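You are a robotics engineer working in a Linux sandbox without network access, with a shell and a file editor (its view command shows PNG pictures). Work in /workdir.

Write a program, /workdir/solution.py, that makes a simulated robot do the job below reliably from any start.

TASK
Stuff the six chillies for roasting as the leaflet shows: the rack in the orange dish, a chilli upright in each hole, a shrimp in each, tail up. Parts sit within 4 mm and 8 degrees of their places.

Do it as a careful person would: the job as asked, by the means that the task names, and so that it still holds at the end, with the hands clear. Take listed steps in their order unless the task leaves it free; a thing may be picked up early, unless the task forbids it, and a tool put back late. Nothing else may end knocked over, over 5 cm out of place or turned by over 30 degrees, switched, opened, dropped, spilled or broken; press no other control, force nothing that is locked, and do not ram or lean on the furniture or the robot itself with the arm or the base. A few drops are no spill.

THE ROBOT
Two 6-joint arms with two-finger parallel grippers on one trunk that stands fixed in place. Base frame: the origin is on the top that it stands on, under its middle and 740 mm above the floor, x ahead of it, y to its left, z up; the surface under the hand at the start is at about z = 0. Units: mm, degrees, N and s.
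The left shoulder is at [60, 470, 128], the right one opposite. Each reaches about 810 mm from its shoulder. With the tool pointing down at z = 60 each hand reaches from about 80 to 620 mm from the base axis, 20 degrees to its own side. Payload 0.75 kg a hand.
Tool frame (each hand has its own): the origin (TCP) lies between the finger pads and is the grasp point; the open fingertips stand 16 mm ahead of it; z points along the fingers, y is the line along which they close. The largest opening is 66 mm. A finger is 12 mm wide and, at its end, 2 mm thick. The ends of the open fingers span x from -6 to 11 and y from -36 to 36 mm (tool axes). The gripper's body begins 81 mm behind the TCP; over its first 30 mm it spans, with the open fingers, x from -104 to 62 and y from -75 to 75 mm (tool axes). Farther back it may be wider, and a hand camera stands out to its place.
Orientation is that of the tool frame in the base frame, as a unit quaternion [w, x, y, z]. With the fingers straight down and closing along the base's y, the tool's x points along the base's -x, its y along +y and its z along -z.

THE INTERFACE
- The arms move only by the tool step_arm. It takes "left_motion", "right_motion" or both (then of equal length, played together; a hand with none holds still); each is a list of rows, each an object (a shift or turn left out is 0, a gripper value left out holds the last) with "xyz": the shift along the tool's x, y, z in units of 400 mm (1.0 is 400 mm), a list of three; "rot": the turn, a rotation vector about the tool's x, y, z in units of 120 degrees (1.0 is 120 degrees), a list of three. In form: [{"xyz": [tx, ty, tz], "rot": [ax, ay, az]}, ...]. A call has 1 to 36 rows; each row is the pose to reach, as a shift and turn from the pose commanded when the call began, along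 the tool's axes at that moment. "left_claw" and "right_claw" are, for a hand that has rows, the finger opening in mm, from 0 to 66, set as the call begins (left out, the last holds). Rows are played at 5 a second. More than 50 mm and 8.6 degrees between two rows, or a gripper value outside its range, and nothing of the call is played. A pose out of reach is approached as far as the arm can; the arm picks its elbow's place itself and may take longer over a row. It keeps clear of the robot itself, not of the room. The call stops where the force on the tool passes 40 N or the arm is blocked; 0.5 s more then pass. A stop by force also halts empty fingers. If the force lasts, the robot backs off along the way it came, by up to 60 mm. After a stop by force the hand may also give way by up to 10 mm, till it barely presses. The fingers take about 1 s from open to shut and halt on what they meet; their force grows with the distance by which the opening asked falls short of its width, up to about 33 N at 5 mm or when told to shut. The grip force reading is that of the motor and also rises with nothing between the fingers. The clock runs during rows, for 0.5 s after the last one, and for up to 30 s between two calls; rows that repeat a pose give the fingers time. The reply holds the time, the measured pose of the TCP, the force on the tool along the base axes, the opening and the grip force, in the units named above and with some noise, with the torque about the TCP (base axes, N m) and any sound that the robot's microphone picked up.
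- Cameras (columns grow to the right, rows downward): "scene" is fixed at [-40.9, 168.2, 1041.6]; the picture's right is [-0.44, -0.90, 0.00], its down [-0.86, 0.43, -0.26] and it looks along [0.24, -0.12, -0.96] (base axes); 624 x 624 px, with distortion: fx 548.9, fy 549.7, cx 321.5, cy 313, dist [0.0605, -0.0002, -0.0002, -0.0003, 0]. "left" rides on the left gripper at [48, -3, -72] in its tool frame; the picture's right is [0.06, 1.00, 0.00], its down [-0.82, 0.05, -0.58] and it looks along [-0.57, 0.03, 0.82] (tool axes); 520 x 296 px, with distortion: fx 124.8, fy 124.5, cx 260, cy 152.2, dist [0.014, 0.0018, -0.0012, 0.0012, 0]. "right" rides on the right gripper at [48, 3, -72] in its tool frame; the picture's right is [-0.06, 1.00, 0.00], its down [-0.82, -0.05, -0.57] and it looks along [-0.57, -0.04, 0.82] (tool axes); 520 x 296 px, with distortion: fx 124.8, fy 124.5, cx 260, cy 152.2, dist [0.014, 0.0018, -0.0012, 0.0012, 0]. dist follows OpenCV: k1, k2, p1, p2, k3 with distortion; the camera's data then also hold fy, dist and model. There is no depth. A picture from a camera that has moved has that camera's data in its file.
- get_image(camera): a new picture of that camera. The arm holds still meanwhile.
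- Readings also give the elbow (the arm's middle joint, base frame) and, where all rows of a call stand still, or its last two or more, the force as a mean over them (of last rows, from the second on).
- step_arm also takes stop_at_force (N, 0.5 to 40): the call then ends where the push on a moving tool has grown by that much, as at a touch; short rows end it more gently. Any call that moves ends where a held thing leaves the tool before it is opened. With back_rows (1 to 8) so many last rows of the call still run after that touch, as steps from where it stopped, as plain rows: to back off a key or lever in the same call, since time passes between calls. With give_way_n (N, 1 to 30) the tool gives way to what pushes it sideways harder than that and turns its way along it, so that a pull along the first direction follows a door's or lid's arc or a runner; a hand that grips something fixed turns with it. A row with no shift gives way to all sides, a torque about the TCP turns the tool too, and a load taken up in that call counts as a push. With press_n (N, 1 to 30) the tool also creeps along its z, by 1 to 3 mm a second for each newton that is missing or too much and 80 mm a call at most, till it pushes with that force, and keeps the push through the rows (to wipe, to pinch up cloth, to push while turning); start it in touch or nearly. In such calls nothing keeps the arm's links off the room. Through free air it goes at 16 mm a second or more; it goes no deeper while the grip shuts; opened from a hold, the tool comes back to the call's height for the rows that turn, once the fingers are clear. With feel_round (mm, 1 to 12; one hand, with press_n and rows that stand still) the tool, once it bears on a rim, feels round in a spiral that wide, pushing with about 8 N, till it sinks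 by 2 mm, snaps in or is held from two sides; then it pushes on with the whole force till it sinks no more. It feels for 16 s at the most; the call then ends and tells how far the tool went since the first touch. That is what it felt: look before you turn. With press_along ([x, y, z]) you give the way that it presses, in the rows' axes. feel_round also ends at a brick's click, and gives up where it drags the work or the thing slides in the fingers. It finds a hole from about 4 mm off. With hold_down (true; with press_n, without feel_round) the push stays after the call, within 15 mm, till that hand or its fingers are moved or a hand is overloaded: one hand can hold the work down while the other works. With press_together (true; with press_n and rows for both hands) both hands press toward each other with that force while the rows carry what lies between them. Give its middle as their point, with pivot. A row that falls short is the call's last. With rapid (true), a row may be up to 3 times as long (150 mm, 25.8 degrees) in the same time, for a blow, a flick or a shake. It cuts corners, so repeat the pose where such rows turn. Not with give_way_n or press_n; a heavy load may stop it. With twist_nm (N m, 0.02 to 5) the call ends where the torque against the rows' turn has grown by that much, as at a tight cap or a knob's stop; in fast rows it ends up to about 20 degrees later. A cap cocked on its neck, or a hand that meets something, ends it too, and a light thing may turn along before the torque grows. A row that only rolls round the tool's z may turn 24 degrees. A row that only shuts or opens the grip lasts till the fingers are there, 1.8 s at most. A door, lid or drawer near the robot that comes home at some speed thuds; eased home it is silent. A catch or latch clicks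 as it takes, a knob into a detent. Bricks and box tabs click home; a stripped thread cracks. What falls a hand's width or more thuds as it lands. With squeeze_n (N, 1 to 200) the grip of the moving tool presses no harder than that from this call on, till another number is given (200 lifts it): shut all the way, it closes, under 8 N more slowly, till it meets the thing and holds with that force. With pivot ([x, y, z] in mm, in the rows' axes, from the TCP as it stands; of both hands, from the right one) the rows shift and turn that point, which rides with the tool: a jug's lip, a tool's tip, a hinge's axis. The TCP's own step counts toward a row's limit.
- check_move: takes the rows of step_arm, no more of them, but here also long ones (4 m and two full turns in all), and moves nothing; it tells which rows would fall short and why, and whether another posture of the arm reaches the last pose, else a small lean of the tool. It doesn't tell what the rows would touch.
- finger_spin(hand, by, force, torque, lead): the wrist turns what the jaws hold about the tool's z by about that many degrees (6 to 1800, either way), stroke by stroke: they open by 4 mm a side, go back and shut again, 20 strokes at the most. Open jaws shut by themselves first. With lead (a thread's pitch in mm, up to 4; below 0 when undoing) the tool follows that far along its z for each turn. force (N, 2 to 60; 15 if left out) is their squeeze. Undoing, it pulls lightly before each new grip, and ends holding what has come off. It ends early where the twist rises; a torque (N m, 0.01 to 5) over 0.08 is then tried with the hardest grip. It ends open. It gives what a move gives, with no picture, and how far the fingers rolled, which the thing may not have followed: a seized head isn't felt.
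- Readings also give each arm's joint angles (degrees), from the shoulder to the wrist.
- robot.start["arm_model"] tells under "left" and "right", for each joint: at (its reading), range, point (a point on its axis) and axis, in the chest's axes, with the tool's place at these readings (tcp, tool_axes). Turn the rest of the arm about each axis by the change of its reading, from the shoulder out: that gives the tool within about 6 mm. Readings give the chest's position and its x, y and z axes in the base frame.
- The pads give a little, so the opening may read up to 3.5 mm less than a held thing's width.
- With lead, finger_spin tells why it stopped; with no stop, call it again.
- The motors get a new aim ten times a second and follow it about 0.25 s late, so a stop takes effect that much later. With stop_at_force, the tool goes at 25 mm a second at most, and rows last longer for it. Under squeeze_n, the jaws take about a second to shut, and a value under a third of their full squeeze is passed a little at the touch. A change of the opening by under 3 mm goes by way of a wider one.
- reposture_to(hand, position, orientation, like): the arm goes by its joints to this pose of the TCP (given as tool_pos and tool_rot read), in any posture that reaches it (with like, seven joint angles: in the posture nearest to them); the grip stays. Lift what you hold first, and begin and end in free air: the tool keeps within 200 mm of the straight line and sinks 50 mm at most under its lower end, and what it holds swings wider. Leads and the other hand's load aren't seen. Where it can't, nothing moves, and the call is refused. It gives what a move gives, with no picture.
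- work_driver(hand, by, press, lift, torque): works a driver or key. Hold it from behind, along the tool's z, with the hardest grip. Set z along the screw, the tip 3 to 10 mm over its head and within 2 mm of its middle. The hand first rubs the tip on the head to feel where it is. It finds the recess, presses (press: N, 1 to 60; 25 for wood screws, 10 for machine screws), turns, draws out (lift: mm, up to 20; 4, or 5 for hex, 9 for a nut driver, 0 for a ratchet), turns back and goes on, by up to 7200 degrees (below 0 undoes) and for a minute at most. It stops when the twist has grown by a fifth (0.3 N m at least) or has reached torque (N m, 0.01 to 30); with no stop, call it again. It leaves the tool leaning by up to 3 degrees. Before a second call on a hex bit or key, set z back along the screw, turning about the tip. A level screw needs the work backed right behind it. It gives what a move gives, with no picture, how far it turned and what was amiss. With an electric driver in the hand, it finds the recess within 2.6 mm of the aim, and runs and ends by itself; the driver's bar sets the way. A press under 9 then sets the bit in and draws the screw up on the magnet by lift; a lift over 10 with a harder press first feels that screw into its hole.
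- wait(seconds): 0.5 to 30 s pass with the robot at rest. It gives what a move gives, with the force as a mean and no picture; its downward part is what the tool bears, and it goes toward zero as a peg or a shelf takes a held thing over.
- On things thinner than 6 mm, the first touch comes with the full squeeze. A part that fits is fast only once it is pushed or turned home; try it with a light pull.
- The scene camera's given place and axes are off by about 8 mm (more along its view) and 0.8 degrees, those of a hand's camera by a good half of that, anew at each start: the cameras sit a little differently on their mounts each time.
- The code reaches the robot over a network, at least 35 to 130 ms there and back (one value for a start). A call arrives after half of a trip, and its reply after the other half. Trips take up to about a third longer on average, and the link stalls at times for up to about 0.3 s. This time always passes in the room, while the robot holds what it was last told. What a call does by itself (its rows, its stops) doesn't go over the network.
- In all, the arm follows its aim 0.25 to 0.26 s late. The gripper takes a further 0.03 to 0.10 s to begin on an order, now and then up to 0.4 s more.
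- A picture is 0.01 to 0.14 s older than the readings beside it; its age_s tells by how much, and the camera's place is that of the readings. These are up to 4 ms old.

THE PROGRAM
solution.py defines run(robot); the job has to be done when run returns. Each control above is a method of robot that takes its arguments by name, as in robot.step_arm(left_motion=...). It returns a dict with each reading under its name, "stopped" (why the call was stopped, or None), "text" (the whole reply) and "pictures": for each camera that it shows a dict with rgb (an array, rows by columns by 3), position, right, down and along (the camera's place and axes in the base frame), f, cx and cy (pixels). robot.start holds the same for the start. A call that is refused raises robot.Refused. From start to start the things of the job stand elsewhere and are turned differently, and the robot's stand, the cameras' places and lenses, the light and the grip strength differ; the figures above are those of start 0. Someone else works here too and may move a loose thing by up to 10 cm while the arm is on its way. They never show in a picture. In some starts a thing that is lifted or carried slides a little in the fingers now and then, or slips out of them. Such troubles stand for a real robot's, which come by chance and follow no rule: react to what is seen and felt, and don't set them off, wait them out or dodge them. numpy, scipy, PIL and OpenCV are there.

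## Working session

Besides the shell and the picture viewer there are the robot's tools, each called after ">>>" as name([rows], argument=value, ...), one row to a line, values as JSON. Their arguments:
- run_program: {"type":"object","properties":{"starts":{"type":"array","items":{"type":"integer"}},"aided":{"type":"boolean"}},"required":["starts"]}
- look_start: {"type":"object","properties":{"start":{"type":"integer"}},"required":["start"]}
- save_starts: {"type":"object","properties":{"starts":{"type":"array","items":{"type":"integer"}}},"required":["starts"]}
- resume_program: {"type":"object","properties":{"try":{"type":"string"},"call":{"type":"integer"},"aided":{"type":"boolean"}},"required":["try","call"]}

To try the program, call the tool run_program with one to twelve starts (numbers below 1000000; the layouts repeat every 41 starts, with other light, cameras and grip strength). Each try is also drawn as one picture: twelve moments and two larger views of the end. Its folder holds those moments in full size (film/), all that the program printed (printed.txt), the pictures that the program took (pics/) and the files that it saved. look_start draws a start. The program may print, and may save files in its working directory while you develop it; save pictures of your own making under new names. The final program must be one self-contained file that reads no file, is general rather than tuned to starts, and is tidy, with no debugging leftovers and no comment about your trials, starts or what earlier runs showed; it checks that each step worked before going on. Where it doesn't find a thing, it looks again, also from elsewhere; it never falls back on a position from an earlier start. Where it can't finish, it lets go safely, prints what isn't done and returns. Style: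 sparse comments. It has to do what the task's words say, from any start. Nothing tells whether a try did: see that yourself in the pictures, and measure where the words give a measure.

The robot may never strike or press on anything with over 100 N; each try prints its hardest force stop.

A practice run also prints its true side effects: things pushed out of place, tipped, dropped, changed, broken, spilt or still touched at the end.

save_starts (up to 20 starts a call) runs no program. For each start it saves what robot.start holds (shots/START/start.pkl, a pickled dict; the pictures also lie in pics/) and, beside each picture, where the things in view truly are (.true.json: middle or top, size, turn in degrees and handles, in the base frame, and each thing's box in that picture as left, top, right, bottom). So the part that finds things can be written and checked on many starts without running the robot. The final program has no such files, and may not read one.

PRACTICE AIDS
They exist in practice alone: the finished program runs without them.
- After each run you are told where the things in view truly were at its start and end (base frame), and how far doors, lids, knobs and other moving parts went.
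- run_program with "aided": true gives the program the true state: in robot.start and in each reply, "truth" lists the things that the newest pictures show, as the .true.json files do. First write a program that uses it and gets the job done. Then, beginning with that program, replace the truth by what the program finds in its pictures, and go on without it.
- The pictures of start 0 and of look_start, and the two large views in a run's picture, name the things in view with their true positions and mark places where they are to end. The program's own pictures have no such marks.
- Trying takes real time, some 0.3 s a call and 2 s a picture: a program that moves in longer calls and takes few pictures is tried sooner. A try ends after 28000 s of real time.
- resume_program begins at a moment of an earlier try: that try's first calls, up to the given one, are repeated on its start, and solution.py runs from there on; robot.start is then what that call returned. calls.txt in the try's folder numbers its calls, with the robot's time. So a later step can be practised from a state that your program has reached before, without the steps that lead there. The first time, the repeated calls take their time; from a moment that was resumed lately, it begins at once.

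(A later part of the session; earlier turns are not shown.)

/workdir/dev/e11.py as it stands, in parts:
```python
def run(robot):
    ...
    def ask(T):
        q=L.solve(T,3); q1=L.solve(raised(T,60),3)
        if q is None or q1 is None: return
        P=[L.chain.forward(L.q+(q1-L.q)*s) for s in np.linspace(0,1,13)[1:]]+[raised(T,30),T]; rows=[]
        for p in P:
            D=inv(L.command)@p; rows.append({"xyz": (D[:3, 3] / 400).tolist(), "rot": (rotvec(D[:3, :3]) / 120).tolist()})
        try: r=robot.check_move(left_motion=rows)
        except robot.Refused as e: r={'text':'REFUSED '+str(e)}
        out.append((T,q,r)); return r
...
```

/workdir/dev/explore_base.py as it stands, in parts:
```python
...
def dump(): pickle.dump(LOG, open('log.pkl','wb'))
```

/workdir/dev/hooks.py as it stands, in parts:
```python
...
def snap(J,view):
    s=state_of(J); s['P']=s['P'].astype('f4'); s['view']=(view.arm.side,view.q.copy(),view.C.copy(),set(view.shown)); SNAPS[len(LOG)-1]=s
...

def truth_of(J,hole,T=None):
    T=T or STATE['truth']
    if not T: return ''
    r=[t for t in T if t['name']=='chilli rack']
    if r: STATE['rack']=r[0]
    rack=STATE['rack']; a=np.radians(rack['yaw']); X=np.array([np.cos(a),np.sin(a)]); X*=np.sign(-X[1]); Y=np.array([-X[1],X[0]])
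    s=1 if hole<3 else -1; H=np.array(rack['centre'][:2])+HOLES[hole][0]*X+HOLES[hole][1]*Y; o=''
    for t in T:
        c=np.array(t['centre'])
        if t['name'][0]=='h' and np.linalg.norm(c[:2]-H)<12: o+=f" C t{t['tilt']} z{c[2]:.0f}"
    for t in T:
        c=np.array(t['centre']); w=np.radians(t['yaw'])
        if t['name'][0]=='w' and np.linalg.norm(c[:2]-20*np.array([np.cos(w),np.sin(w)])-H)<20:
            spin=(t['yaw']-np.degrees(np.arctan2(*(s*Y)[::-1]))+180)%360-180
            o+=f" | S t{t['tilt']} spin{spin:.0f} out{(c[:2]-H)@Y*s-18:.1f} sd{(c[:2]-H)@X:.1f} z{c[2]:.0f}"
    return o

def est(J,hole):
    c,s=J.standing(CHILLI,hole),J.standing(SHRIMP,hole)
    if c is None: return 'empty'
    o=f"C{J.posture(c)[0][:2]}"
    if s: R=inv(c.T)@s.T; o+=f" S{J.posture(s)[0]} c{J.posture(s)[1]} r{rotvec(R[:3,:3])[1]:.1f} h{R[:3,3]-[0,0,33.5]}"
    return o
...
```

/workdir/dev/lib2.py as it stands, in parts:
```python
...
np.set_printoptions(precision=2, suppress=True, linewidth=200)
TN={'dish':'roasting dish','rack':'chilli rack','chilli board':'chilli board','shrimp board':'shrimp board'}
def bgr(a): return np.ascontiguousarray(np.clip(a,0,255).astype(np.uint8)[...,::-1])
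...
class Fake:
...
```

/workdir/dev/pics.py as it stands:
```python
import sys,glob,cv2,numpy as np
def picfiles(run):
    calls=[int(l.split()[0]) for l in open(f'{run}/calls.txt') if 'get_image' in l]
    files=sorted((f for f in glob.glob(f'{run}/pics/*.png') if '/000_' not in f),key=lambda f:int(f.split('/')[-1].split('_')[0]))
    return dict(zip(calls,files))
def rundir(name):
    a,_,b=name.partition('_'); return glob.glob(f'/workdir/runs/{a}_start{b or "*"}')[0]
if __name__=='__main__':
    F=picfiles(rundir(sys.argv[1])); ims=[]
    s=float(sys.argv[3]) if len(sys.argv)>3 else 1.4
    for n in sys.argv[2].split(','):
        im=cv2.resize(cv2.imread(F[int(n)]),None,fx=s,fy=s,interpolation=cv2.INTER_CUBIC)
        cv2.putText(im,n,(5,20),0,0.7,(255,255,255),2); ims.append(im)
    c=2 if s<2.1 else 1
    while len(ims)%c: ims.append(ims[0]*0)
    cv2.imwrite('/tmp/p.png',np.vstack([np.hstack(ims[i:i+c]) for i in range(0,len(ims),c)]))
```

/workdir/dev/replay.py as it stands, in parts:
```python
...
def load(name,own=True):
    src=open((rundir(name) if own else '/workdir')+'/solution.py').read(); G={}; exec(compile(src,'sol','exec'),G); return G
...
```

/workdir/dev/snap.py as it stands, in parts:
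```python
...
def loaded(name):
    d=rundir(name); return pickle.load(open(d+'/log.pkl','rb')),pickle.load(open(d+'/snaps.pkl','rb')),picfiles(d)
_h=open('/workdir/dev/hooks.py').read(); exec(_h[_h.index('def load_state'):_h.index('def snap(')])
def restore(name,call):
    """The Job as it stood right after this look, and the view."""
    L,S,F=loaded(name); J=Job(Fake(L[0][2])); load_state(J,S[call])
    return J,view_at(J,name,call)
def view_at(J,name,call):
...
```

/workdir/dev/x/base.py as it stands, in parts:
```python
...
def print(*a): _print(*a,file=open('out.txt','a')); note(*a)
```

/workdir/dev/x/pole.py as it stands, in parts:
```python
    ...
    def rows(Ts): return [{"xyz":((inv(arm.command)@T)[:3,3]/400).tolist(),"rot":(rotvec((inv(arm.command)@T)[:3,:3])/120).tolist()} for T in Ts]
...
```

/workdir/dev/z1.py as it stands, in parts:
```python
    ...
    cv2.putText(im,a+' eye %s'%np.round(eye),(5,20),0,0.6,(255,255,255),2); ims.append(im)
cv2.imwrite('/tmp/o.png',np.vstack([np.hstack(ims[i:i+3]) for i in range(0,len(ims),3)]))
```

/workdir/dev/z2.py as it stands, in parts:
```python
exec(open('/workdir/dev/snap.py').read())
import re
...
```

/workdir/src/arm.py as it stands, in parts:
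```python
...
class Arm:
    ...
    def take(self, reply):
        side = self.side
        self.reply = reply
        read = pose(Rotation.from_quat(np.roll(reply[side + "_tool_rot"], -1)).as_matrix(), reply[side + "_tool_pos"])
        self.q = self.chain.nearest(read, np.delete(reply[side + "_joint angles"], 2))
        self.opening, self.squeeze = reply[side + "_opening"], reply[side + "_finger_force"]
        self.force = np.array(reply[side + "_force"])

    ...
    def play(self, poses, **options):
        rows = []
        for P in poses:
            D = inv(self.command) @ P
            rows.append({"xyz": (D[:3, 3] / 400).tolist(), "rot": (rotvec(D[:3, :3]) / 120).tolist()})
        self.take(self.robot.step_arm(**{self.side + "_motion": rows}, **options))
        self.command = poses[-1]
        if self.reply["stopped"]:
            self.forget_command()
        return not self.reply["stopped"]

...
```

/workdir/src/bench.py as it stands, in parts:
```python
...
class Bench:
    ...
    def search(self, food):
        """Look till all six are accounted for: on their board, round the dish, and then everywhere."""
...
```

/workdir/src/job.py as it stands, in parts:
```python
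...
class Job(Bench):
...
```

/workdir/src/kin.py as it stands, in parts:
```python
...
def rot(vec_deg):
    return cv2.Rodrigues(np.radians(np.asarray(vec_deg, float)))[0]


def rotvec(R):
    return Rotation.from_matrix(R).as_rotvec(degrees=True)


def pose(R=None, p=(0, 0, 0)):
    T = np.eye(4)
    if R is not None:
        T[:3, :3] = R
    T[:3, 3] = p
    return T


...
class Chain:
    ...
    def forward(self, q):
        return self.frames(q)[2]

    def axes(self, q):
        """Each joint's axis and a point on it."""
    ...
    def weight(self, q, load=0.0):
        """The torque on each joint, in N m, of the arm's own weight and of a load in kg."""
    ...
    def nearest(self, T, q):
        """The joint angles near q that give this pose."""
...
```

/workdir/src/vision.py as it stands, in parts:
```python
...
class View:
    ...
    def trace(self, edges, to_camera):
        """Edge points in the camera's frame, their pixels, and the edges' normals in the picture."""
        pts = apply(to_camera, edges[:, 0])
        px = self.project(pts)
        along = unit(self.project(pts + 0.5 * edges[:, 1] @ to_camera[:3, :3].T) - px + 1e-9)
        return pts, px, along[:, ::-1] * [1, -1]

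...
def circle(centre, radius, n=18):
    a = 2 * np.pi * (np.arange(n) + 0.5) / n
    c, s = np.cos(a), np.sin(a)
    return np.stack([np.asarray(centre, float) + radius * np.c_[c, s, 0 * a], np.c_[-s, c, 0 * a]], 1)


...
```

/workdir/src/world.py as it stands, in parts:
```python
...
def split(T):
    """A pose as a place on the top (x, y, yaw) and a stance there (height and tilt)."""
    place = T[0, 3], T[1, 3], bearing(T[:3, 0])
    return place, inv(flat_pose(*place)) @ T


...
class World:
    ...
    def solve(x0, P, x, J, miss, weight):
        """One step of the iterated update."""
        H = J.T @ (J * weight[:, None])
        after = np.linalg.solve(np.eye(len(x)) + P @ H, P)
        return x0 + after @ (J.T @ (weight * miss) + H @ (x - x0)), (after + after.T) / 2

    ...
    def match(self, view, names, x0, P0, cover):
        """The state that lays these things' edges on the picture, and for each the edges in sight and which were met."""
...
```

```bash
cd /workdir; export OMP_NUM_THREADS=1; python3 dev/rackmove.py 027_4 027_6 027_8 027_10 027_11 027_13; cat > dev/z3.py <<'E'
exec(open('/workdir/dev/snap.py').read())
exec(_h[_h.index('def truth_of'):_h.index('def est(')]); STATE={}
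name,hole,a,b=sys.argv[1],*map(int,sys.argv[2:5]); L,S,F=loaded(name)
for i in range(a,b+1):
    T=L[i][2].get('truth'); r=[t for t in T if t['name']=='chilli rack']
    k=L[i][1]; side='left' if 'left_motion' in k else 'right'
    print(i,L[i][0][:4],len(k.get(side+'_motion',[])),r and (r[0]['centre'][:2],r[0]['yaw']),truth_of(None,hole,T),np.round(L[i][2][side+'_tool_pos'],1) if L[i][0]=='step_arm' else '',L[i][2][side+'_opening'])
E
python3 dev/z3.py 029_10 1 774 797
```

```text
deliver.reach2         n  74 mean out  0.00 |x| 0.00 |y| 0.01 |yaw| 0.00  >=2mm: 0
deliver.reach3         n  73 mean out -0.04 |x| 0.04 |y| 0.05 |yaw| 0.04  >=2mm: 1
inspect.grip66         n 428 mean out -0.00 |x| 0.00 |y| 0.03 |yaw| 0.00  >=2mm: 2
nestle.grip0           n 360 mean out  0.04 |x| 0.06 |y| 0.07 |yaw| 0.01  >=2mm: 4
nestle.grip30          n 355 mean out  0.00 |x| 0.00 |y| 0.00 |yaw| 0.00  >=2mm: 0
nestle.reach3          n 357 mean out  0.02 |x| 0.03 |y| 0.02 |yaw| 0.01  >=2mm: 0
nestle.reach4          n 357 mean out  0.00 |x| 0.01 |y| 0.00 |yaw| 0.00  >=2mm: 0
nestle.reach5          n 357 mean out -0.28 |x| 0.28 |y| 0.06 |yaw| 0.09  >=2mm: 23
nestle.reach6          n 356 mean out -0.11 |x| 0.12 |y| 0.04 |yaw| 0.03  >=2mm: 2
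nestle.reach7          n 355 mean out  0.01 |x| 0.01 |y| 0.01 |yaw| 0.01  >=2mm: 0
nudge_rack.grip0       n  25 mean out -0.08 |x| 0.16 |y| 0.20 |yaw| 0.12  >=2mm: 0
nudge_rack.grip52      n  25 mean out  0.00 |x| 0.00 |y| 0.00 |yaw| 0.04  >=2mm: 0
nudge_rack.reach3      n  24 mean out -0.75 |x| 2.00 |y| 1.04 |yaw| 0.71  >=2mm: 18
nudge_rack.travel      n 136 mean out -0.01 |x| 0.01 |y| 0.00 |yaw| 0.00  >=2mm: 0Traceback (most recent call last):
  File "/workdir/dev/z3.py", line 7, in <module>
    print(i,L[i][0][:4],len(k.get(side+'_motion',[])),r and (r[0]['centre'][:2],r[0]['yaw']),truth_of(None,hole,T),np.round(L[i][2][side+'_tool_pos'],1) if L[i][0]=='step_arm' else '',L[i][2][side+'_opening'])
                                                                                                                                                                                        ~~~~~~~^^^^^^^^^^^^^^^^^
KeyError: 'right_opening'
```

```bash
cd /workdir; export OMP_NUM_THREADS=1; sed -i "s/,L\[i\]\[2\]\[side+'_opening'\])/,L[i][2].get(side+'_opening'))/" dev/z3.py; python3 dev/z3.py 029_10 1 774 797; echo; python3 dev/z3.py 029_10 3 344 354
```

```text
774 get_ 0 ([183.0, -78.0], -99.0)  C t3 z40 | S t14 spin13 out2.2 sd-8.8 z68  None
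775 step 2 ([183.0, -78.0], -99.0)  C t3 z40 | S t14 spin13 out2.2 sd-8.8 z68 [227.4 -64.6 139.6] 31.9
776 step 4 ([183.0, -78.0], -99.0)  C t3 z40 | S t14 spin13 out2.2 sd-8.8 z68 [225.  -64.1 109.9] 31.9
777 step 4 ([183.0, -78.0], -99.0)  C t3 z40 | S t14 spin13 out2.2 sd-8.8 z68 [226.5 -64.1  91.9] 31.9
778 step 2 ([183.0, -78.0], -99.0)  C t3 z40 | S t14 spin13 out2.2 sd-8.8 z68 [226.4 -65.2  90.5] 31.9
779 step 7 ([183.0, -78.0], -99.0)  C t3 z40 | S t15 spin13 out2.2 sd-8.8 z68 [226.5 -65.   89.7] 13.6
780 step 4 ([183.0, -78.0], -99.0)  C t4 z40 | S t5 spin14 out-6.2 sd-4.4 z76 [213.8 -73.2  98.4] 13.6
781 step 2 ([183.0, -76.0], -98.0)  C t4 z40 | S t5 spin12 out-5.4 sd-5.8 z71 [214.6 -69.5  93.9] 13.6
782 step 2 ([183.0, -76.0], -98.0)  C t2 z40 | S t5 spin12 out-1.9 sd-2.3 z75 [217.7 -73.2  97. ] 13.6
783 step 2 ([183.0, -76.0], -98.0)  C t2 z40 | S t5 spin12 out-4.0 sd-3.0 z75 [215.7 -72.3  97.4] 13.6
784 step 3 ([183.0, -76.0], -98.0)  C t2 z40 | S t5 spin0 out-3.3 sd1.9 z77 [216.7 -73.7  98.9] 13.6
785 step 2 ([183.0, -76.0], -98.0)  C t2 z40 | S t5 spin0 out-1.3 sd1.7 z74 [218.  -73.7  96.8] 13.6
786 step 2 ([183.0, -76.0], -98.0)  C t2 z40 | S t5 spin0 out-1.3 sd1.7 z78 [218.3 -73.6  99.8] 13.6
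787 step 2 ([183.0, -76.0], -98.0)  C t2 z40 | S t5 spin0 out-1.3 sd1.7 z78 [218.  -73.8  99.8] 13.6
788 step 2 ([183.0, -76.0], -98.0)  C t2 z40 | S t4 spin0 out-3.3 sd1.9 z75 [216.4 -73.5  97.4] 13.6
789 get_ 0 ([183.0, -76.0], -98.0)  C t2 z40 | S t4 spin0 out-3.3 sd1.9 z75  None
790 step 5 ([183.0, -76.0], -98.0)  C t4 z40 | S t13 spin1 out-8.4 sd1.6 z76 [208.8 -73.1  96.1] 13.6
791 step 2 ([183.0, -76.0], -98.0)  C t4 z40 | S t13 spin1 out-7.4 sd1.5 z80 [209.1 -73.4 100.4] 13.6
792 step 2 ([183.0, -76.0], -98.0)  C t4 z40 | S t13 spin1 out-8.5 sd0.7 z78 [209.1 -72.3  97.6] 13.6
793 step 2 ([183.0, -76.0], -98.0)  C t4 z40 | S t13 spin1 out-7.3 sd2.5 z80 [209.3 -74.1  99.6] 13.6
794 step 2 ([183.0, -76.0], -98.0)  C t4 z40 | S t13 spin1 out-9.0 sd-2.3 z75 [208.8 -69.8  95.1] 13.6
795 step 2 ([183.0, -76.0], -98.0)  C t4 z40 | S t13 spin1 out-8.5 sd0.7 z79 [208.8 -72.8  99.1] 13.6
796 step 5 ([183.0, -76.0], -98.0)  C t4 z40 | S t5 spin1 out-2.6 sd-0.2 z75 [217.6 -72.5  97.4] 13.6
797 get_ 0 ([183.0, -76.0], -98.0)  C t4 z40 | S t5 spin1 out-2.6 sd-0.2 z75  None

344 step 24 ([177.0, -77.0], -98.0)  C t5 z40 | S t16 spin146 out-39.8 sd5.5 z70 [173.  -16.6 145.4] 65.9
345 get_ 0 ([177.0, -77.0], -98.0)  C t5 z40 | S t16 spin146 out-39.8 sd5.5 z70  None
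346 step 2 ([177.0, -77.0], -98.0)  C t5 z40 | S t16 spin146 out-39.8 sd5.5 z70 [173.1 -16.5 145.4] 31.9
347 step 4 ([177.0, -77.0], -98.0)  C t5 z40 | S t16 spin146 out-39.8 sd5.5 z70 [174.3 -15.8 118.1] 31.9
348 step 4 ([177.0, -77.0], -98.0)  C t5 z40 | S t16 spin146 out-39.8 sd5.5 z70 [173.9 -15.6  97.4] 31.9
349 step 7 ([177.0, -77.0], -98.0)  C t5 z40 | S t17 spin162 out-41.0 sd0.3 z69 [174.5 -15.7  96.4] 15.5
350 step 4 ([177.0, -77.0], -98.0)  C t5 z40 | S t4 spin161 out-37.6 sd4.8 z74 [168.1 -25.7 101.1] 13.5
351 step 36 ([177.0, -77.0], -98.0)  C t5 z40 | S t6 spin22 out-6.4 sd5.1 z76 [164.2 -23.6 101.2] 13.5
352 step 3 ([177.0, -77.0], -98.0)  C t5 z40 | S t6 spin14 out-5.0 sd2.3 z76 [164.  -23.5 101.2] 13.4
353 step 2 ([177.0, -77.0], -98.0)  C t5 z40 | S t6 spin14 out-5.4 sd5.3 z76 [163.5 -25.2 100.8] 13.4
354 get_ 0 ([177.0, -77.0], -98.0)  C t5 z40 | S t6 spin14 out-5.4 sd5.3 z76  None
```

```bash
cd /workdir; export OMP_NUM_THREADS=1; cat src/kin.py | sed -n 60,154p; cat dev/steps.py | head -50; cat dev/fric.py | head -40
```

```text
def bearing(v):
    return float(np.degrees(np.arctan2(v[1], v[0])))


def wrap(deg, period=360.0):
    return (deg + period / 2) % period - period / 2


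def angle(a, b):
    return float(np.degrees(np.arccos(np.clip(unit(a) @ unit(b), -1, 1))))


def flat_pose(x, y, yaw, z=0.0):
    return pose(rot([0, 0, yaw]), [x, y, z])


def tool_axes(head, lean):
    """Fingers down, the tool's x along `head`, the fingers swung toward it by `lean`."""
    return rot([0, 0, head]) @ rot([0, -lean, 0]) @ np.diag([1.0, -1.0, -1.0])


def blend(A, B, s):
    turn = rotvec(A[:3, :3].T @ B[:3, :3])
    return pose(A[:3, :3] @ rot(turn * s), A[:3, 3] + (B[:3, 3] - A[:3, 3]) * s)


def gap(A, B):
    return np.linalg.norm(A[:3, 3] - B[:3, 3]), np.linalg.norm(rotvec(A[:3, :3].T @ B[:3, :3]))


# -------------------------------------------------------------- kinematics

UPPER, FORE, HAND, KINK = 305.9, 300.0, 199.7, 11.31
LIMITS = np.array([[-175, 175], [-104, 70], [2, 178], [-175, 175], [-105, 126], [-175, 175]], float)
FLANGE = np.array([[0, 0, 1], [0, 1, 0], [-1, 0, 0]], float)


class Chain:
    def __init__(self, side):
        s = 1.0 if side == "left" else -1.0
        self.shoulder = np.array([60.0, 470.0 * s, 128.0])
        self.signs = np.array([-s, 1, 1, -s, 1, -s])

    def frames(self, q):
        a = np.asarray(q, float) * self.signs
        R1 = rot([0, 0, a[0]])
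        elbow = self.shoulder + R1 @ rot([0, a[1] + KINK, 0]) @ [0, 0, UPPER]
        R3 = R1 @ rot([0, a[1] + a[2] - 90, 0])
        wrist = elbow + R3[:, 0] * FORE
        R6 = R3 @ rot([a[3], 0, 0]) @ rot([0, a[4], 0]) @ rot([a[5], 0, 0])
        return elbow, wrist, pose(R6 @ FLANGE, wrist + R6[:, 0] * HAND)

    def forward(self, q):
        return self.frames(q)[2]

    def axes(self, q):
        """Each joint's axis and a point on it."""
        a = np.asarray(q, float) * self.signs
        elbow, wrist, T = self.frames(q)
        R1 = rot([0, 0, a[0]])
        R4 = R1 @ rot([0, a[1] + a[2] - 90, 0]) @ rot([a[3], 0, 0])
        ways = np.array([UP, R1[:, 1], R1[:, 1], R4[:, 0], R4[:, 1], T[:3, 2]]) * self.signs[:, None]
        return ways, np.array([self.shoulder, self.shoulder, elbow, wrist, wrist, wrist])

    def weight(self, q, load=0.0):
        """The torque on each joint, in N m, of the arm's own weight and of a load in kg."""
        ways, points = self.axes(q)
        elbow, wrist, T = self.frames(q)
        places = np.array([(self.shoulder + elbow) / 2, (elbow + wrist) / 2, wrist, apply(T, [-10, 0, -115]), apply(T, [4, 0, 15])])
        carried = np.array([0.8, 0.35, 0.45, 0.75, load]) * (np.arange(6)[:, None] <= [1, 2, 2, 5, 5])
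        lever = np.einsum("jm,jmk->jk", carried, places[None] - points[:, None])
        return (lever[:, 0] * ways[:, 1] - lever[:, 1] * ways[:, 0]) * 0.0098

    def nearest(self, T, q):
        """The joint angles near q that give this pose."""
        q = np.array(q, float)
        for _ in range(3):
            ways, points = self.axes(q)
            now = self.forward(q)
            J = np.vstack([np.radians(np.cross(ways, now[:3, 3] - points)).T, 3 * ways.T])
            miss = np.r_[T[:3, 3] - now[:3, 3], 3 * rotvec(T[:3, :3] @ now[:3, :3].T)]
            q += np.linalg.solve(J.T @ J + 0.01 * np.eye(6), J.T @ miss)
        return q

    def solve(self, T):
        w = T[:3, 3] - T[:3, 2] * HAND - self.shoulder
        d = np.linalg.norm(w)
        if not 120 < d < UPPER + FORE - 8:
            return None
        bend = np.degrees(np.arccos((d * d - UPPER ** 2 - FORE ** 2) / (2 * UPPER * FORE)))
        inner = np.degrees(np.arccos((d * d + UPPER ** 2 - FORE ** 2) / (2 * d * UPPER)))
        a = [bearing(w), np.degrees(np.arccos(w[2] / d)) - inner - KINK, bend + KINK]
        M = (rot([0, 0, a[0]]) @ rot([0, a[1] + a[2] - 90, 0])).T @ T[:3, :3] @ FLANGE.T
        wrist = np.degrees([np.arctan2(M[1, 0], -M[2, 0]), np.arccos(np.clip(M[0, 0], -1, 1)), np.arctan2(M[0, 1], M[0, 2])])
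        return np.r_[a, wrist] * self.signs if wrist[1] > 8 else None
import sys,pickle,numpy as np
sys.path.insert(0,'/workdir/dev')
from pics import rundir
np.set_printoptions(precision=1,suppress=True,linewidth=200)
L=pickle.load(open(rundir(sys.argv[1])+'/log.pkl','rb'))
for i in range(int(sys.argv[2]),int(sys.argv[3])+1):
    n,k,d=L[i]
    if n!='step_arm': print(i,n); continue
    s='left' if 'left_motion' in k else 'right'; r=k[s+'_motion']
    print(i,s[0],len(r),'cmd',np.array(r[-1]['xyz'])*400,np.array(r[-1]['rot'])*120,'pos',np.array(d[s+'_tool_pos']),'q',np.delete(d[s+'_joint angles'],2),'F',np.array(d[s+'_force']),d[s+'_opening'],d['stopped'] or '')
exec(open('/workdir/dev/errfit.py').read().split("if __name__=='__main__':\n  for")[0])
for run in sys.argv[1:]:
    LOG=pickle.load(open(f'runs/{run}/log.pkl','rb'))
    for side in('left','right'):
        ch=Chain(side); qs=[]; cm=[]; F=[]
        def ik(T,q): return min(ch.solutions(T,-5),key=lambda s:abs(s-q).sum())
        for e in LOG:
            if e[0]=='step' and e[1]==side:
                q=np.delete(e[3][side+'_joint angles'],2); q2=ik(readT(e[3],side),q); qs.append(q2); cm.append(ik(e[2],q)); F.append(e[3][side+'_force'])
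        qs=np.array(qs); cm=np.array(cm); G=np.array([grav(ch,q) for q in qs])*ch.signs
        for i in range(1,len(qs)): print('dc',np.clip(cm[i]-cm[i-1],-9,9),'lag',cm[i]-qs[i],'G',G[i,1:5])
```

```bash
cd /workdir; export OMP_NUM_THREADS=1; cat > dev/z4.py <<'E'
exec(open('/workdir/dev/snap.py').read())
np.set_printoptions(precision=2,suppress=True,linewidth=220,sign=' ',floatmode='fixed')
def series(name):
    """per step_arm call: side, commanded joints of each row, reading after"""
    L,S,F=loaded(name); out={}; J=Job(Fake(L[0][2])); arms={a.side:a for a in J.arms}
    for i,(n,k,d) in enumerate(L):
        if i in S:
            for a,s in zip(J.arms,S[i]['arms']): a.command=s[3]; a.lag.gain=s[5]
        if n!='step_arm' or 'refused' in d: continue
        s='left' if 'left_motion' in k else 'right'; a=arms[s]; q0=a.q; c0=a.chain.nearest(a.command,a.q); cs=[c0]
        for r in k[s+'_motion']:
            P=a.command@pose(rot(np.array(r['rot'])*120),np.array(r['xyz'])*400); cs.append(a.chain.nearest(P,cs[-1]))
        a.command=P; a.take(d)
        out[i]=dict(side=s,cs=np.array(cs),q0=q0,q=a.q,w=a.chain.weight(a.q),gain=a.lag.gain.copy(),stopped=d['stopped'],t=d['t'],grip=s+'_claw' in k,force=a.force)
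    return out
if __name__=='__main__':
    R=series(sys.argv[1])
    for i in range(int(sys.argv[2]),int(sys.argv[3])+1):
        if i in R: r=R[i]; print(i,len(r['cs'])-1,'dc',r['cs'][-1]-r['cs'][0],'dq',r['q']-r['q0'],'lag',r['cs'][-1]-r['q'])
    print(r['q'],r['w']); print(r['gain'].T); print('band',r['gain'][:,2]+r['gain'][:,3]*abs(r['w']))
E
python3 dev/z4.py 029_10 776 797
```

```text
776 4 dc [ 0.45 -0.05  6.35  0.10 -5.67 -1.04] dq [ 0.19 -0.21  6.04  0.16 -5.64 -0.91] lag [ 0.19 -0.57 -0.37 -0.00 -0.15 -0.14]
777 4 dc [-0.46  0.44  2.99  0.14 -3.41 -0.70] dq [-0.13  0.41  2.72  0.05 -3.20 -0.84] lag [-0.14 -0.53 -0.10  0.09 -0.35  0.01]
778 2 dc [-0.00  0.00  0.24  0.28 -0.50 -0.09] dq [-0.06  0.19 -0.03  0.32 -0.28 -0.26] lag [-0.08 -0.72  0.17  0.06 -0.58  0.18]
779 7 dc [ 0.00  0.00 -0.00 -0.00  0.00  0.00] dq [-0.01 -0.02  0.20  0.00 -0.18  0.07] lag [-0.07 -0.70 -0.03  0.06 -0.40  0.11]
780 4 dc [  6.97   9.90 -21.24 -16.00  18.12   8.32] dq [  6.97   9.36 -19.38 -15.75  17.02   8.51] lag [-0.07 -0.16 -1.88 -0.19  0.70 -0.08]
781 2 dc [ 0.00 -0.00  1.84 -0.46 -0.00 -0.17] dq [-0.03  0.40  0.16 -0.40  0.77 -0.07] lag [-0.04 -0.56 -0.20 -0.26 -0.07 -0.19]
782 2 dc [-0.49 -0.00 -1.64  0.89 -0.50 -0.45] dq [-0.41  0.34 -1.30  0.56 -0.17 -0.88] lag [-0.12 -0.90 -0.54  0.07 -0.40  0.24]
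783 2 dc [ 0.00 -0.00 -0.33  0.50  0.85  0.41] dq [-0.09 -0.12  0.10  0.76  0.31  0.29] lag [-0.02 -0.77 -0.98 -0.19  0.15  0.36]
784 3 dc [  0.45   0.31  -0.43  -0.84   0.04 -12.68] dq [  0.23   0.54  -1.25  -0.84   0.58 -12.31] lag [ 0.20 -1.00 -0.16 -0.19 -0.39 -0.01]
785 2 dc [-0.52 -1.68  0.96  0.45 -0.48 -0.09] dq [-0.34  0.01  0.33  0.62 -0.41 -0.25] lag [ 0.02 -2.69  0.46 -0.36 -0.46  0.15]
786 2 dc [ 0.00 -0.00 -1.25  0.17  0.60 -0.08] dq [ 0.02 -0.37  0.13 -0.15 -0.05 -0.00] lag [ 0.00 -2.32 -0.92 -0.04  0.19  0.06]
787 2 dc [ 0.00 -0.00  1.54  0.31 -0.77  0.00] dq [-0.02 -0.06  0.10  0.15 -0.12  0.00] lag [ 0.02 -2.26  0.51  0.13 -0.46  0.06]
788 2 dc [-0.00  0.00  0.56  0.18 -0.26 -0.00] dq [ 0.01  0.01  0.41  0.40 -0.17  0.07] lag [ 0.01 -2.28  0.66 -0.10 -0.55 -0.01]
790 5 dc [ 3.97 -3.71  7.19 -8.96 -5.05  5.66] dq [ 3.73 -3.35  7.51 -8.54 -5.30  5.11] lag [ 0.24 -2.64  0.34 -0.52 -0.30  0.54]
791 2 dc [ 0.00 -0.00 -1.26 -0.09  0.62  0.13] dq [ 0.02 -0.26 -0.32 -0.13  0.25  0.50] lag [ 0.22 -2.38 -0.60 -0.48  0.07  0.17]
792 2 dc [ 0.00 -0.00  1.39 -0.00 -0.69 -0.51] dq [ 0.01 -0.02  0.58 -0.09 -0.24 -0.13] lag [ 0.21 -2.37  0.21 -0.39 -0.38 -0.21]
793 2 dc [ 0.00 -0.00 -0.90 -0.00 -0.00 -0.18] dq [ 0.03 -0.29  0.18 -0.05 -0.64 -0.25] lag [ 0.18 -2.07 -0.87 -0.33  0.26 -0.15]
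794 2 dc [ 0.00 -0.00  1.41 -0.00 -0.01  0.60] dq [ 0.03 -0.08  1.04 -0.17  0.25  0.35] lag [ 0.15 -1.99 -0.50 -0.17  0.01  0.10]
795 2 dc [-0.41  1.59 -1.36  0.53  0.14 -0.53] dq [-0.08  0.28 -1.34  0.39  0.40 -0.27] lag [-0.18 -0.68 -0.52 -0.02 -0.25 -0.17]
796 5 dc [-3.57  3.86 -8.06  7.85  5.78 -4.15] dq [-3.64  3.49 -7.16  7.88  5.09 -4.33] lag [-0.11 -0.31 -1.42 -0.05  0.44  0.01]
[  76.01   49.82   36.32   -6.29   94.61 -111.81] [-0.00  9.12  4.00 -0.00 -0.03  0.00]
[[ 0.06 -0.41  0.53 -0.23 -0.25  0.20]
 [ 0.00 -0.13 -0.16 -0.80 -0.23  0.00]
 [ 0.21  0.11  0.15  0.19  0.16  0.20]
 [ 0.00  0.08  0.08  0.00  0.00  0.00]]
band [ 0.21  0.86  0.45  0.19  0.16  0.20]
```

```bash
cd /workdir; export OMP_NUM_THREADS=1; cat > dev/z5.py <<'E'
exec(open('/workdir/dev/z4.py').read().split("if __name__")[0])
names=['027_4','027_6','027_8','027_10','027_11','027_13','029_4','029_10','029_13']
D={n:series(n) for n in names}; pickle.dump(D,open('/tmp/series.pkl','wb'))
E
python3 dev/z5.py; cat > dev/z6.py <<'E'
exec(open('/workdir/dev/z4.py').read().split("if __name__")[0])
import re
D=pickle.load(open('/tmp/series.pkl','rb'))
for n,R in D.items():
    L=loaded(n)[0]; prev=0; first=[];worst=[];final=[];cnt=[]
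    for line in open(rundir(n)+'/trace.txt'):
        m=re.match(r'\s*(\d+)\s+\d+s\s+(\S+)',line)
        if not m: continue
        i=int(m[1])
        if m[2]=='reach' and i-prev>=1 and all(k in R for k in range(prev+1,i+1)):
            miss=np.array(re.search(r'miss \[([^\]]*)\]',line)[1].split(),float); s=R[i]['side']
            P=np.array([L[k][2][s+'_tool_pos'] for k in range(prev+1,i+1)]); M=miss+P-P[-1]
            if i-prev>1: first.append(np.linalg.norm(M[0])); worst.append(np.linalg.norm(M[1:],axis=1).max()); final.append(np.linalg.norm(M[-1])); cnt.append(i-prev)
        prev=i
    print(n,len(cnt),'first',np.percentile(first,[50,90]),'worst',np.percentile(worst,[50,90]),'final',np.percentile(final,[50,90]),'calls',np.mean(cnt).round(1),'q3',np.median([r['q'][2] for r in R.values()]).round())
E
python3 dev/z6.py
```

```text
027_4 235 first [ 1.72  6.90] worst [ 1.27  2.95] final [ 0.90  1.42] calls 3.2 q3 75.0
027_6 168 first [ 1.46  5.77] worst [ 1.10  2.48] final [ 0.78  1.30] calls 2.8 q3 96.0
027_8 192 first [ 1.50  7.26] worst [ 1.02  2.34] final [ 0.80  1.17] calls 2.9 q3 84.0
027_10 207 first [ 1.70  6.43] worst [ 1.14  2.29] final [ 0.81  1.31] calls 3.0 q3 93.0
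027_11 218 first [ 1.82  7.42] worst [ 1.17  3.02] final [ 0.87  1.39] calls 3.0 q3 80.0
027_13 250 first [ 1.66  7.03] worst [ 1.27  3.19] final [ 0.85  1.48] calls 3.0 q3 83.0
029_4 120 first [ 1.39  3.04] worst [ 1.34  3.29] final [ 0.82  1.51] calls 3.7 q3 85.0
029_10 129 first [ 1.62  3.97] worst [ 1.51  3.05] final [ 0.83  1.50] calls 3.8 q3 82.0
029_13 119 first [ 1.40  3.02] worst [ 1.49  2.91] final [ 0.81  1.32] calls 3.8 q3 92.0
```

```bash
cd /workdir; export OMP_NUM_THREADS=1; python3 - <<'E'
import pickle
L=pickle.load(open('/workdir/runs/029_start10/log.pkl','rb'))
print(L[781][2]['text']); print(L[781][1]); print({k:v for k,v in L[781][2].items() if k not in('truth','text','pictures')})
print(L[789][2].keys(), L[789][2]['text'][:600])
print([ (k,v) for k,v in L[0][2].items() if 'tool' in k or 'joint' in k])
for n in (4,13):
    L=pickle.load(open(f'/workdir/runs/029_start{n}/log.pkl','rb')); print([ (k,v) for k,v in L[0][2].items() if 'tool' in k or 'joint' in k])
E
```

```text
t: 1300.9
left_tool_pos: [214.6, -69.5, 93.9]
left_tool_rot: [-0.028, 0.997, 0.037, 0.057]
left_force: [-0.3, 2.1, 1.2]
left_moment: [-0.19, -0.04, 0.0]
left_opening: 13.6
left_finger_force: 13.9
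left_joint angles: [76.5, 49.8, 0.0, 37.1, -7.2, 94.9, -99.7]
left_elbow: [122.9, 211.6, 276.3]
right_tool_pos: [294.6, -472.7, 221.8]
right_tool_rot: [-0.008, 0.045, 0.999, -0.005]
right_force: [0.2, 0.5, 0.3]
right_moment: [0.01, -0.02, 0.0]
right_opening: 65.9
right_finger_force: 0.0
right_joint angles: [-0.2, -22.9, 0.0, 114.0, -0.6, 89.9, 4.9]
right_elbow: [-0.9, -469.9, 426.5]
left joints allow a turn about the tool's z of: [70.0, -270.0]
chest position: [-0.1, 0.0, 127.8]
chest axes: [[1.0, 0.0, 0.0], [0.0, 1.0, 0.0], [0.0, 0.0, 1.0]]
{'left_motion': [{'xyz': [-0.0011004154090264963, -0.014317225632876997, 0.02358383105932564], 'rot': [0.015673918012906057, 0.0013522512228258516, 0.003022915948297898]}, {'xyz': [-0.0011004154090264963, -0.014317225632876997, 0.02358383105932564], 'rot': [0.015673918012906057, 0.0013522512228258516, 0.003022915948297898]}]}
{'stopped': None, 't': 1300.9, 'left_tool_pos': [214.6, -69.5, 93.9], 'left_tool_rot': [-0.028, 0.997, 0.037, 0.057], 'left_force': [-0.3, 2.1, 1.2], 'left_moment': [-0.19, -0.04, 0.0], 'left_opening': 13.6, 'left_finger_force': 13.9, 'left_joint angles': [76.5, 49.8, 0.0, 37.1, -7.2, 94.9, -99.7], 'left_elbow': [122.9, 211.6, 276.3], 'right_tool_pos': [294.6, -472.7, 221.8], 'right_tool_rot': [-0.008, 0.045, 0.999, -0.005], 'right_force': [0.2, 0.5, 0.3], 'right_moment': [0.01, -0.02, 0.0], 'right_opening': 65.9, 'right_finger_force': 0.0, 'right_joint angles': [-0.2, -22.9, 0.0, 114.0, -0.6, 89.9, 4.9], 'right_elbow': [-0.9, -469.9, 426.5], "left joints allow a turn about the tool's z of": [70.0, -270.0], 'chest position': [-0.1, 0.0, 127.8], 'chest axes': [[1.0, 0.0, 0.0], [0.0, 1.0, 0.0], [0.0, 0.0, 1.0]]}
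dict_keys(['stopped', 'text', 'taken', 'truth', 'pictures']) taken
[('left_tool_pos', [350.6, 35.3, 211.6]), ('left_tool_rot', [-0.003, 0.003, 1.0, 0.006]), ('left_joint angles', [56.3, 40.8, 0.0, 30.7, 0.0, 109.3, 55.9]), ('right_tool_pos', [358.9, -311.8, 235.4]), ('right_tool_rot', [-0.005, -0.001, 1.0, -0.003]), ('right_joint angles', [27.9, -3.6, 0.0, 92.8, -0.1, 91.5, 27.8])]
[('left_tool_pos', [326.6, 132.3, 210.8]), ('left_tool_rot', [-0.004, 0.003, 1.0, 0.006]), ('left_joint angles', [51.7, 14.6, 0.0, 74.0, 0.0, 92.3, 51.3]), ('right_tool_pos', [334.0, -112.6, 210.1]), ('right_tool_rot', [-0.005, -0.002, 1.0, -0.007]), ('right_joint angles', [52.5, 19.1, 0.0, 67.6, 0.0, 94.4, 52.2])]
[('left_tool_pos', [318.5, 151.4, 257.5]), ('left_tool_rot', [-0.004, 0.002, 1.0, 0.006]), ('left_joint angles', [51.0, 11.3, 0.0, 69.7, 0.0, 99.8, 50.7]), ('right_tool_pos', [278.2, -77.8, 251.5]), ('right_tool_rot', [-0.005, -0.002, 1.0, -0.007]), ('right_joint angles', [60.9, 20.0, 0.0, 58.2, 0.1, 102.8, 60.7])]
```

```bash
cd /workdir; export OMP_NUM_THREADS=1; cat > dev/z7.py <<'E'
exec(open('/workdir/dev/z4.py').read().split("if __name__")[0])
from scipy.optimize import least_squares
D=pickle.load(open('/tmp/series.pkl','rb'))
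DT=0.05; N=70
def jac(ch,q):
    ways,points=ch.axes(q); p=ch.forward(q)[:3,3]
    return np.vstack([np.radians(np.cross(ways,p-points)).T,ways.T]),p
def prep(name,side):
    ch=Chain(side); R=D[name]; rows=[]; last=None; L=loaded(name)[0]; S=loaded(name)[1]
    T0=ch.forward(next(r for r in R.values() if r['side']==side)['cs'][0])
    for i,r in sorted(R.items()):
        if r['side']!=side: continue
        if r['stopped']: break
        if last is not None:
            n=len(r['cs'])-1; dur=r['t']-last['t']; own=n*0.2+0.5
            # time grid: N steps ending at the call's end; longer ones are cut
            t=own-DT*np.arange(N)[::-1]
            c=np.stack([np.interp(t-0.25,np.arange(n+1)*0.2,r['cs'][:,j]) for j in range(6)],1)
            live=t>own-dur
            J,p=jac(ch,r['q']); A=np.eye(6); A[:3,3:]=-np.radians(np.cross(np.eye(3),p-T0[:3,3])).T*-1
            rows.append(dict(i=i,c=c,live=live,long=own>DT*N-0.6,q0=r['q0'],q=r['q'],w=r['w'],w0=ch.weight(r['q0']),J=J,B=np.linalg.solve(J,A),n=n,dc=r['cs'][-1]-r['cs'][0],grip=r['grip'],z=p[2]))
        last=r
    return {k:np.array([r[k] for r in rows]) for k in rows[0]},T0
def unpack(x): return x[:6],x[6:12],np.r_[0,x[12:14],0,0,0],np.r_[0,x[14:18],0],np.exp(x[18:24]),np.exp(x[24:30])
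def sim(x,P):
    W,b0,b1,s,tau,k=unpack(x); off=P['B']@W; q=np.where(P['long'][:,None],P['c'][:,0]+off+s*P['w'],P['q0'])
    band=b0+b1*np.abs(P['w']); base=off-s*P['w']
    for t in range(N):
        e=P['c'][:,t]+base-q; inner=np.clip(e,-band,band)
        q=q+P['live'][:,t,None]*((e-inner)*(1-np.exp(-DT/tau))+inner*k*DT)
    return q
def res(x,P):
    d=np.einsum('nij,nj->ni',P['J'],sim(x,P)-P['q']); return (d*[1,1,1,3,3,3])
x0=np.r_[np.zeros(6),0.15,0.25,0.22,0.15,0.18,0.22,0.08,0.07,-0.13,-0.13,-0.7,-0.5,np.log(np.full(6,0.15)),np.log(np.full(6,0.1))]
if __name__=='__main__':
  out={}
  for name in sys.argv[1:]:
    for side in('left','right'):
        P,T0=prep(name,side)
        if len(P['i'])<120: continue
        f=least_squares(lambda x:np.r_[res(x,P).ravel(),0.3*(x-x0)[18:]],x0,loss='soft_l1',f_scale=0.5,max_nfev=25); x=f.x; r=res(x,P); out[name,side]=x
        W,b0,b1,s,tau,k=unpack(x); small=np.abs(P['dc']).max(1)<3
        print(name,side,len(r),'W',W,'R0',rotvec(rot(W[3:])@T0[:3,:3]@np.diag([-1,1,-1])),'\n  b0',b0,'b1',b1[1:3],'s',s[1:5],'\n  tau',tau,'k',k,'\n  res small',np.percentile(np.linalg.norm(r[small,:3],axis=1),[50,90]),'big',np.percentile(np.linalg.norm(r[~small,:3],axis=1),[50,90]))
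  pickle.dump(out,open('/tmp/z7_%s.pkl'%sys.argv[1],'wb'))
E
(time python3 dev/z7.py 029_10 029_4 > /tmp/a.txt) 2>&1 | grep real & python3 dev/z7.py 027_6 027_13 > /tmp/b.txt; wait; cat /tmp/a.txt /tmp/b.txt
```

```text
real	0m7.725s
029_10 left 497 W [-0.22 -0.81 -1.28  0.15  0.18 -0.06] R0 [-0.48 -0.41 -0.39] 
  b0 [ 0.22  0.07  0.18  0.26  0.19  0.19] b1 [ 0.09  0.06] s [-0.15 -0.13 -0.53 -0.49] 
  tau [ 0.02  0.19  0.18  0.14  0.16  0.17] k [ 0.08  0.06  0.23  0.60  1.17  0.30] 
  res small [ 1.10  3.36] big [ 1.12  2.90]
029_10 right 387 W [-0.58  0.52 -2.07 -0.27  0.32  0.09] R0 [-0.07 -0.18  0.21] 
  b0 [ 0.24  0.07  0.50  0.38  0.19  0.21] b1 [ 0.10 -0.03] s [-0.14 -0.09 -0.27 -0.29] 
  tau [ 0.06  0.17  0.14  0.02  0.10  0.12] k [ 0.05  0.02  0.11  0.56  0.31  0.34] 
  res small [ 1.02  6.08] big [ 1.20  2.91]
029_4 left 739 W [ 0.33 -0.29 -1.58  0.14  0.19 -0.09] R0 [-0.25 -0.25 -0.43] 
  b0 [ 0.20  0.11  0.33  0.19  0.21  0.19] b1 [ 0.09  0.01] s [-0.16 -0.11 -0.69  0.01] 
  tau [ 0.05  0.12  0.13  0.15  0.14  0.13] k [ 0.06  0.04  0.25  0.34  0.54  0.15] 
  res small [ 1.02  3.18] big [ 1.05  2.62]
029_4 right 145 W [-0.19 -0.59 -1.56 -0.14  0.21  0.00] R0 [ 0.19 -0.14  0.23] 
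  b0 [ 0.11  0.03  0.35  0.11  0.11  0.00] b1 [ 0.11  0.01] s [-0.16 -0.11 -0.68 -0.45] 
  tau [ 0.03  0.12  0.14  0.19  0.19  0.19] k [ 0.11  0.02  0.07  0.16  0.09  0.10] 
  res small [ 0.82  1.57] big [ 1.18  2.71]
027_6 left 1272 W [ 0.75  0.17 -2.04  0.07  0.19 -0.01] R0 [-0.04 -0.17 -0.11] 
  b0 [ 0.17  0.11  0.36  0.14  0.14  0.17] b1 [ 0.10  0.00] s [-0.15 -0.10 -0.65  0.04] 
  tau [ 0.01  0.14  0.12  0.16  0.13  0.15] k [ 0.06  0.01  0.12  0.17  0.16  0.25] 
  res small [ 1.04  1.91] big [ 1.24  2.15]
027_6 right 152 W [-0.61 -0.19 -2.36 -0.30  0.14  0.04] R0 [ 0.22 -0.15  0.14] 
  b0 [ 0.10  0.08  0.49  0.08  0.11  0.09] b1 [ 0.09 -0.02] s [-0.15 -0.11 -0.62 -0.20] 
  tau [ 0.05  0.15  0.07  0.11  0.17  0.11] k [ 0.08  0.03  0.08  0.06  0.09  0.21] 
  res small [ 1.09  1.91] big [ 1.26  2.64]
027_13 left 1409 W [ 0.94 -1.59 -0.44  0.19  0.25 -0.03] R0 [-0.15 -0.18 -0.25] 
  b0 [ 0.15  0.11  0.50  0.17  0.15  0.18] b1 [ 0.09 -0.00] s [-0.15 -0.13 -0.66 -0.31] 
  tau [ 0.01  0.17  0.14  0.15  0.15  0.16] k [ 0.04  0.01  0.07  0.33  0.11  0.13] 
  res small [ 1.24  3.09] big [ 1.35  2.44]
027_13 right 412 W [-0.43 -0.02 -1.07 -0.23 -0.01 -0.03] R0 [ 0.21 -0.18  0.19] 
  b0 [ 0.11  0.10  0.44  0.19  0.19  0.12] b1 [ 0.09  0.00] s [-0.15 -0.12 -0.38 -0.40] 
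  tau [ 0.06  0.15  0.15  0.14  0.15  0.13] k [ 0.02  0.03  0.12  0.78  0.54  0.07] 
  res small [ 1.08  2.22] big [ 1.11  2.22]
```

```bash
cd /workdir; export OMP_NUM_THREADS=1; python3 -c "import matplotlib" ; cat > dev/z8.py <<'E'
exec(open('/workdir/dev/z7.py').read().split("if __name__")[0])
name,side=sys.argv[1:3]
P,T0=prep(name,side); x=pickle.load(open('/tmp/z7_%s.pkl'%sys.argv[3],'rb'))[name,side]
W,b0,b1,s,tau,k=unpack(x); c=P['c'][:,-1]+P['B']@W-s*P['w']
small=(np.abs(P['dc']).max(1)<12)&~P['long']
im=np.full((1000,1500,3),255,np.uint8)
for j in range(6):
    ox,oy=250+500*(j%3),250+500*(j//3); sc=[250,100,100,200,200,200][j]
    cv2.line(im,(ox-240,oy),(ox+240,oy),(200,200,200)); cv2.line(im,(ox,oy-240),(ox,oy+240),(200,200,200)); cv2.line(im,(ox-200,oy+200),(ox+200,oy-200),(200,200,200))
    for n in np.flatnonzero(small):
        X=(c-P['q0'])[n,j]; Y=(c-P['q'])[n,j]
        X=np.clip(X*sc,-235,235); col=(0,0,255) if P['n'][n]<=2 else (255,0,0) if not P['grip'][n] else (0,160,0)
        cv2.circle(im,(int(ox+X),int(oy-np.clip(Y*sc,-240,240))),2,col,-1)
    cv2.putText(im,f'j{j+1} {sc}px/deg',(ox-240,oy-220),0,0.6,(0,0,0))
cv2.imwrite('/tmp/o.png',im)
E
python3 dev/z8.py 027_6 left 027_6
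```

```text
Traceback (most recent call last):
  File "<string>", line 1, in <module>
    import matplotlib
ModuleNotFoundError: No module named 'matplotlib'
Traceback (most recent call last):
  File "/workdir/dev/z8.py", line 1, in <module>
    exec(open('/workdir/dev/z7.py').read().split("if __name__")[0])
    ~~~~^^^^^^^^^^^^^^^^^^^^^^^^^^^^^^^^^^^^^^^^^^^^^^^^^^^^^^^^^^^
  File "<string>", line 1
    exec(open('/workdir/dev/z4.py').read().split("
                                                 ^
SyntaxError: unterminated string literal (detected at line 1)
```

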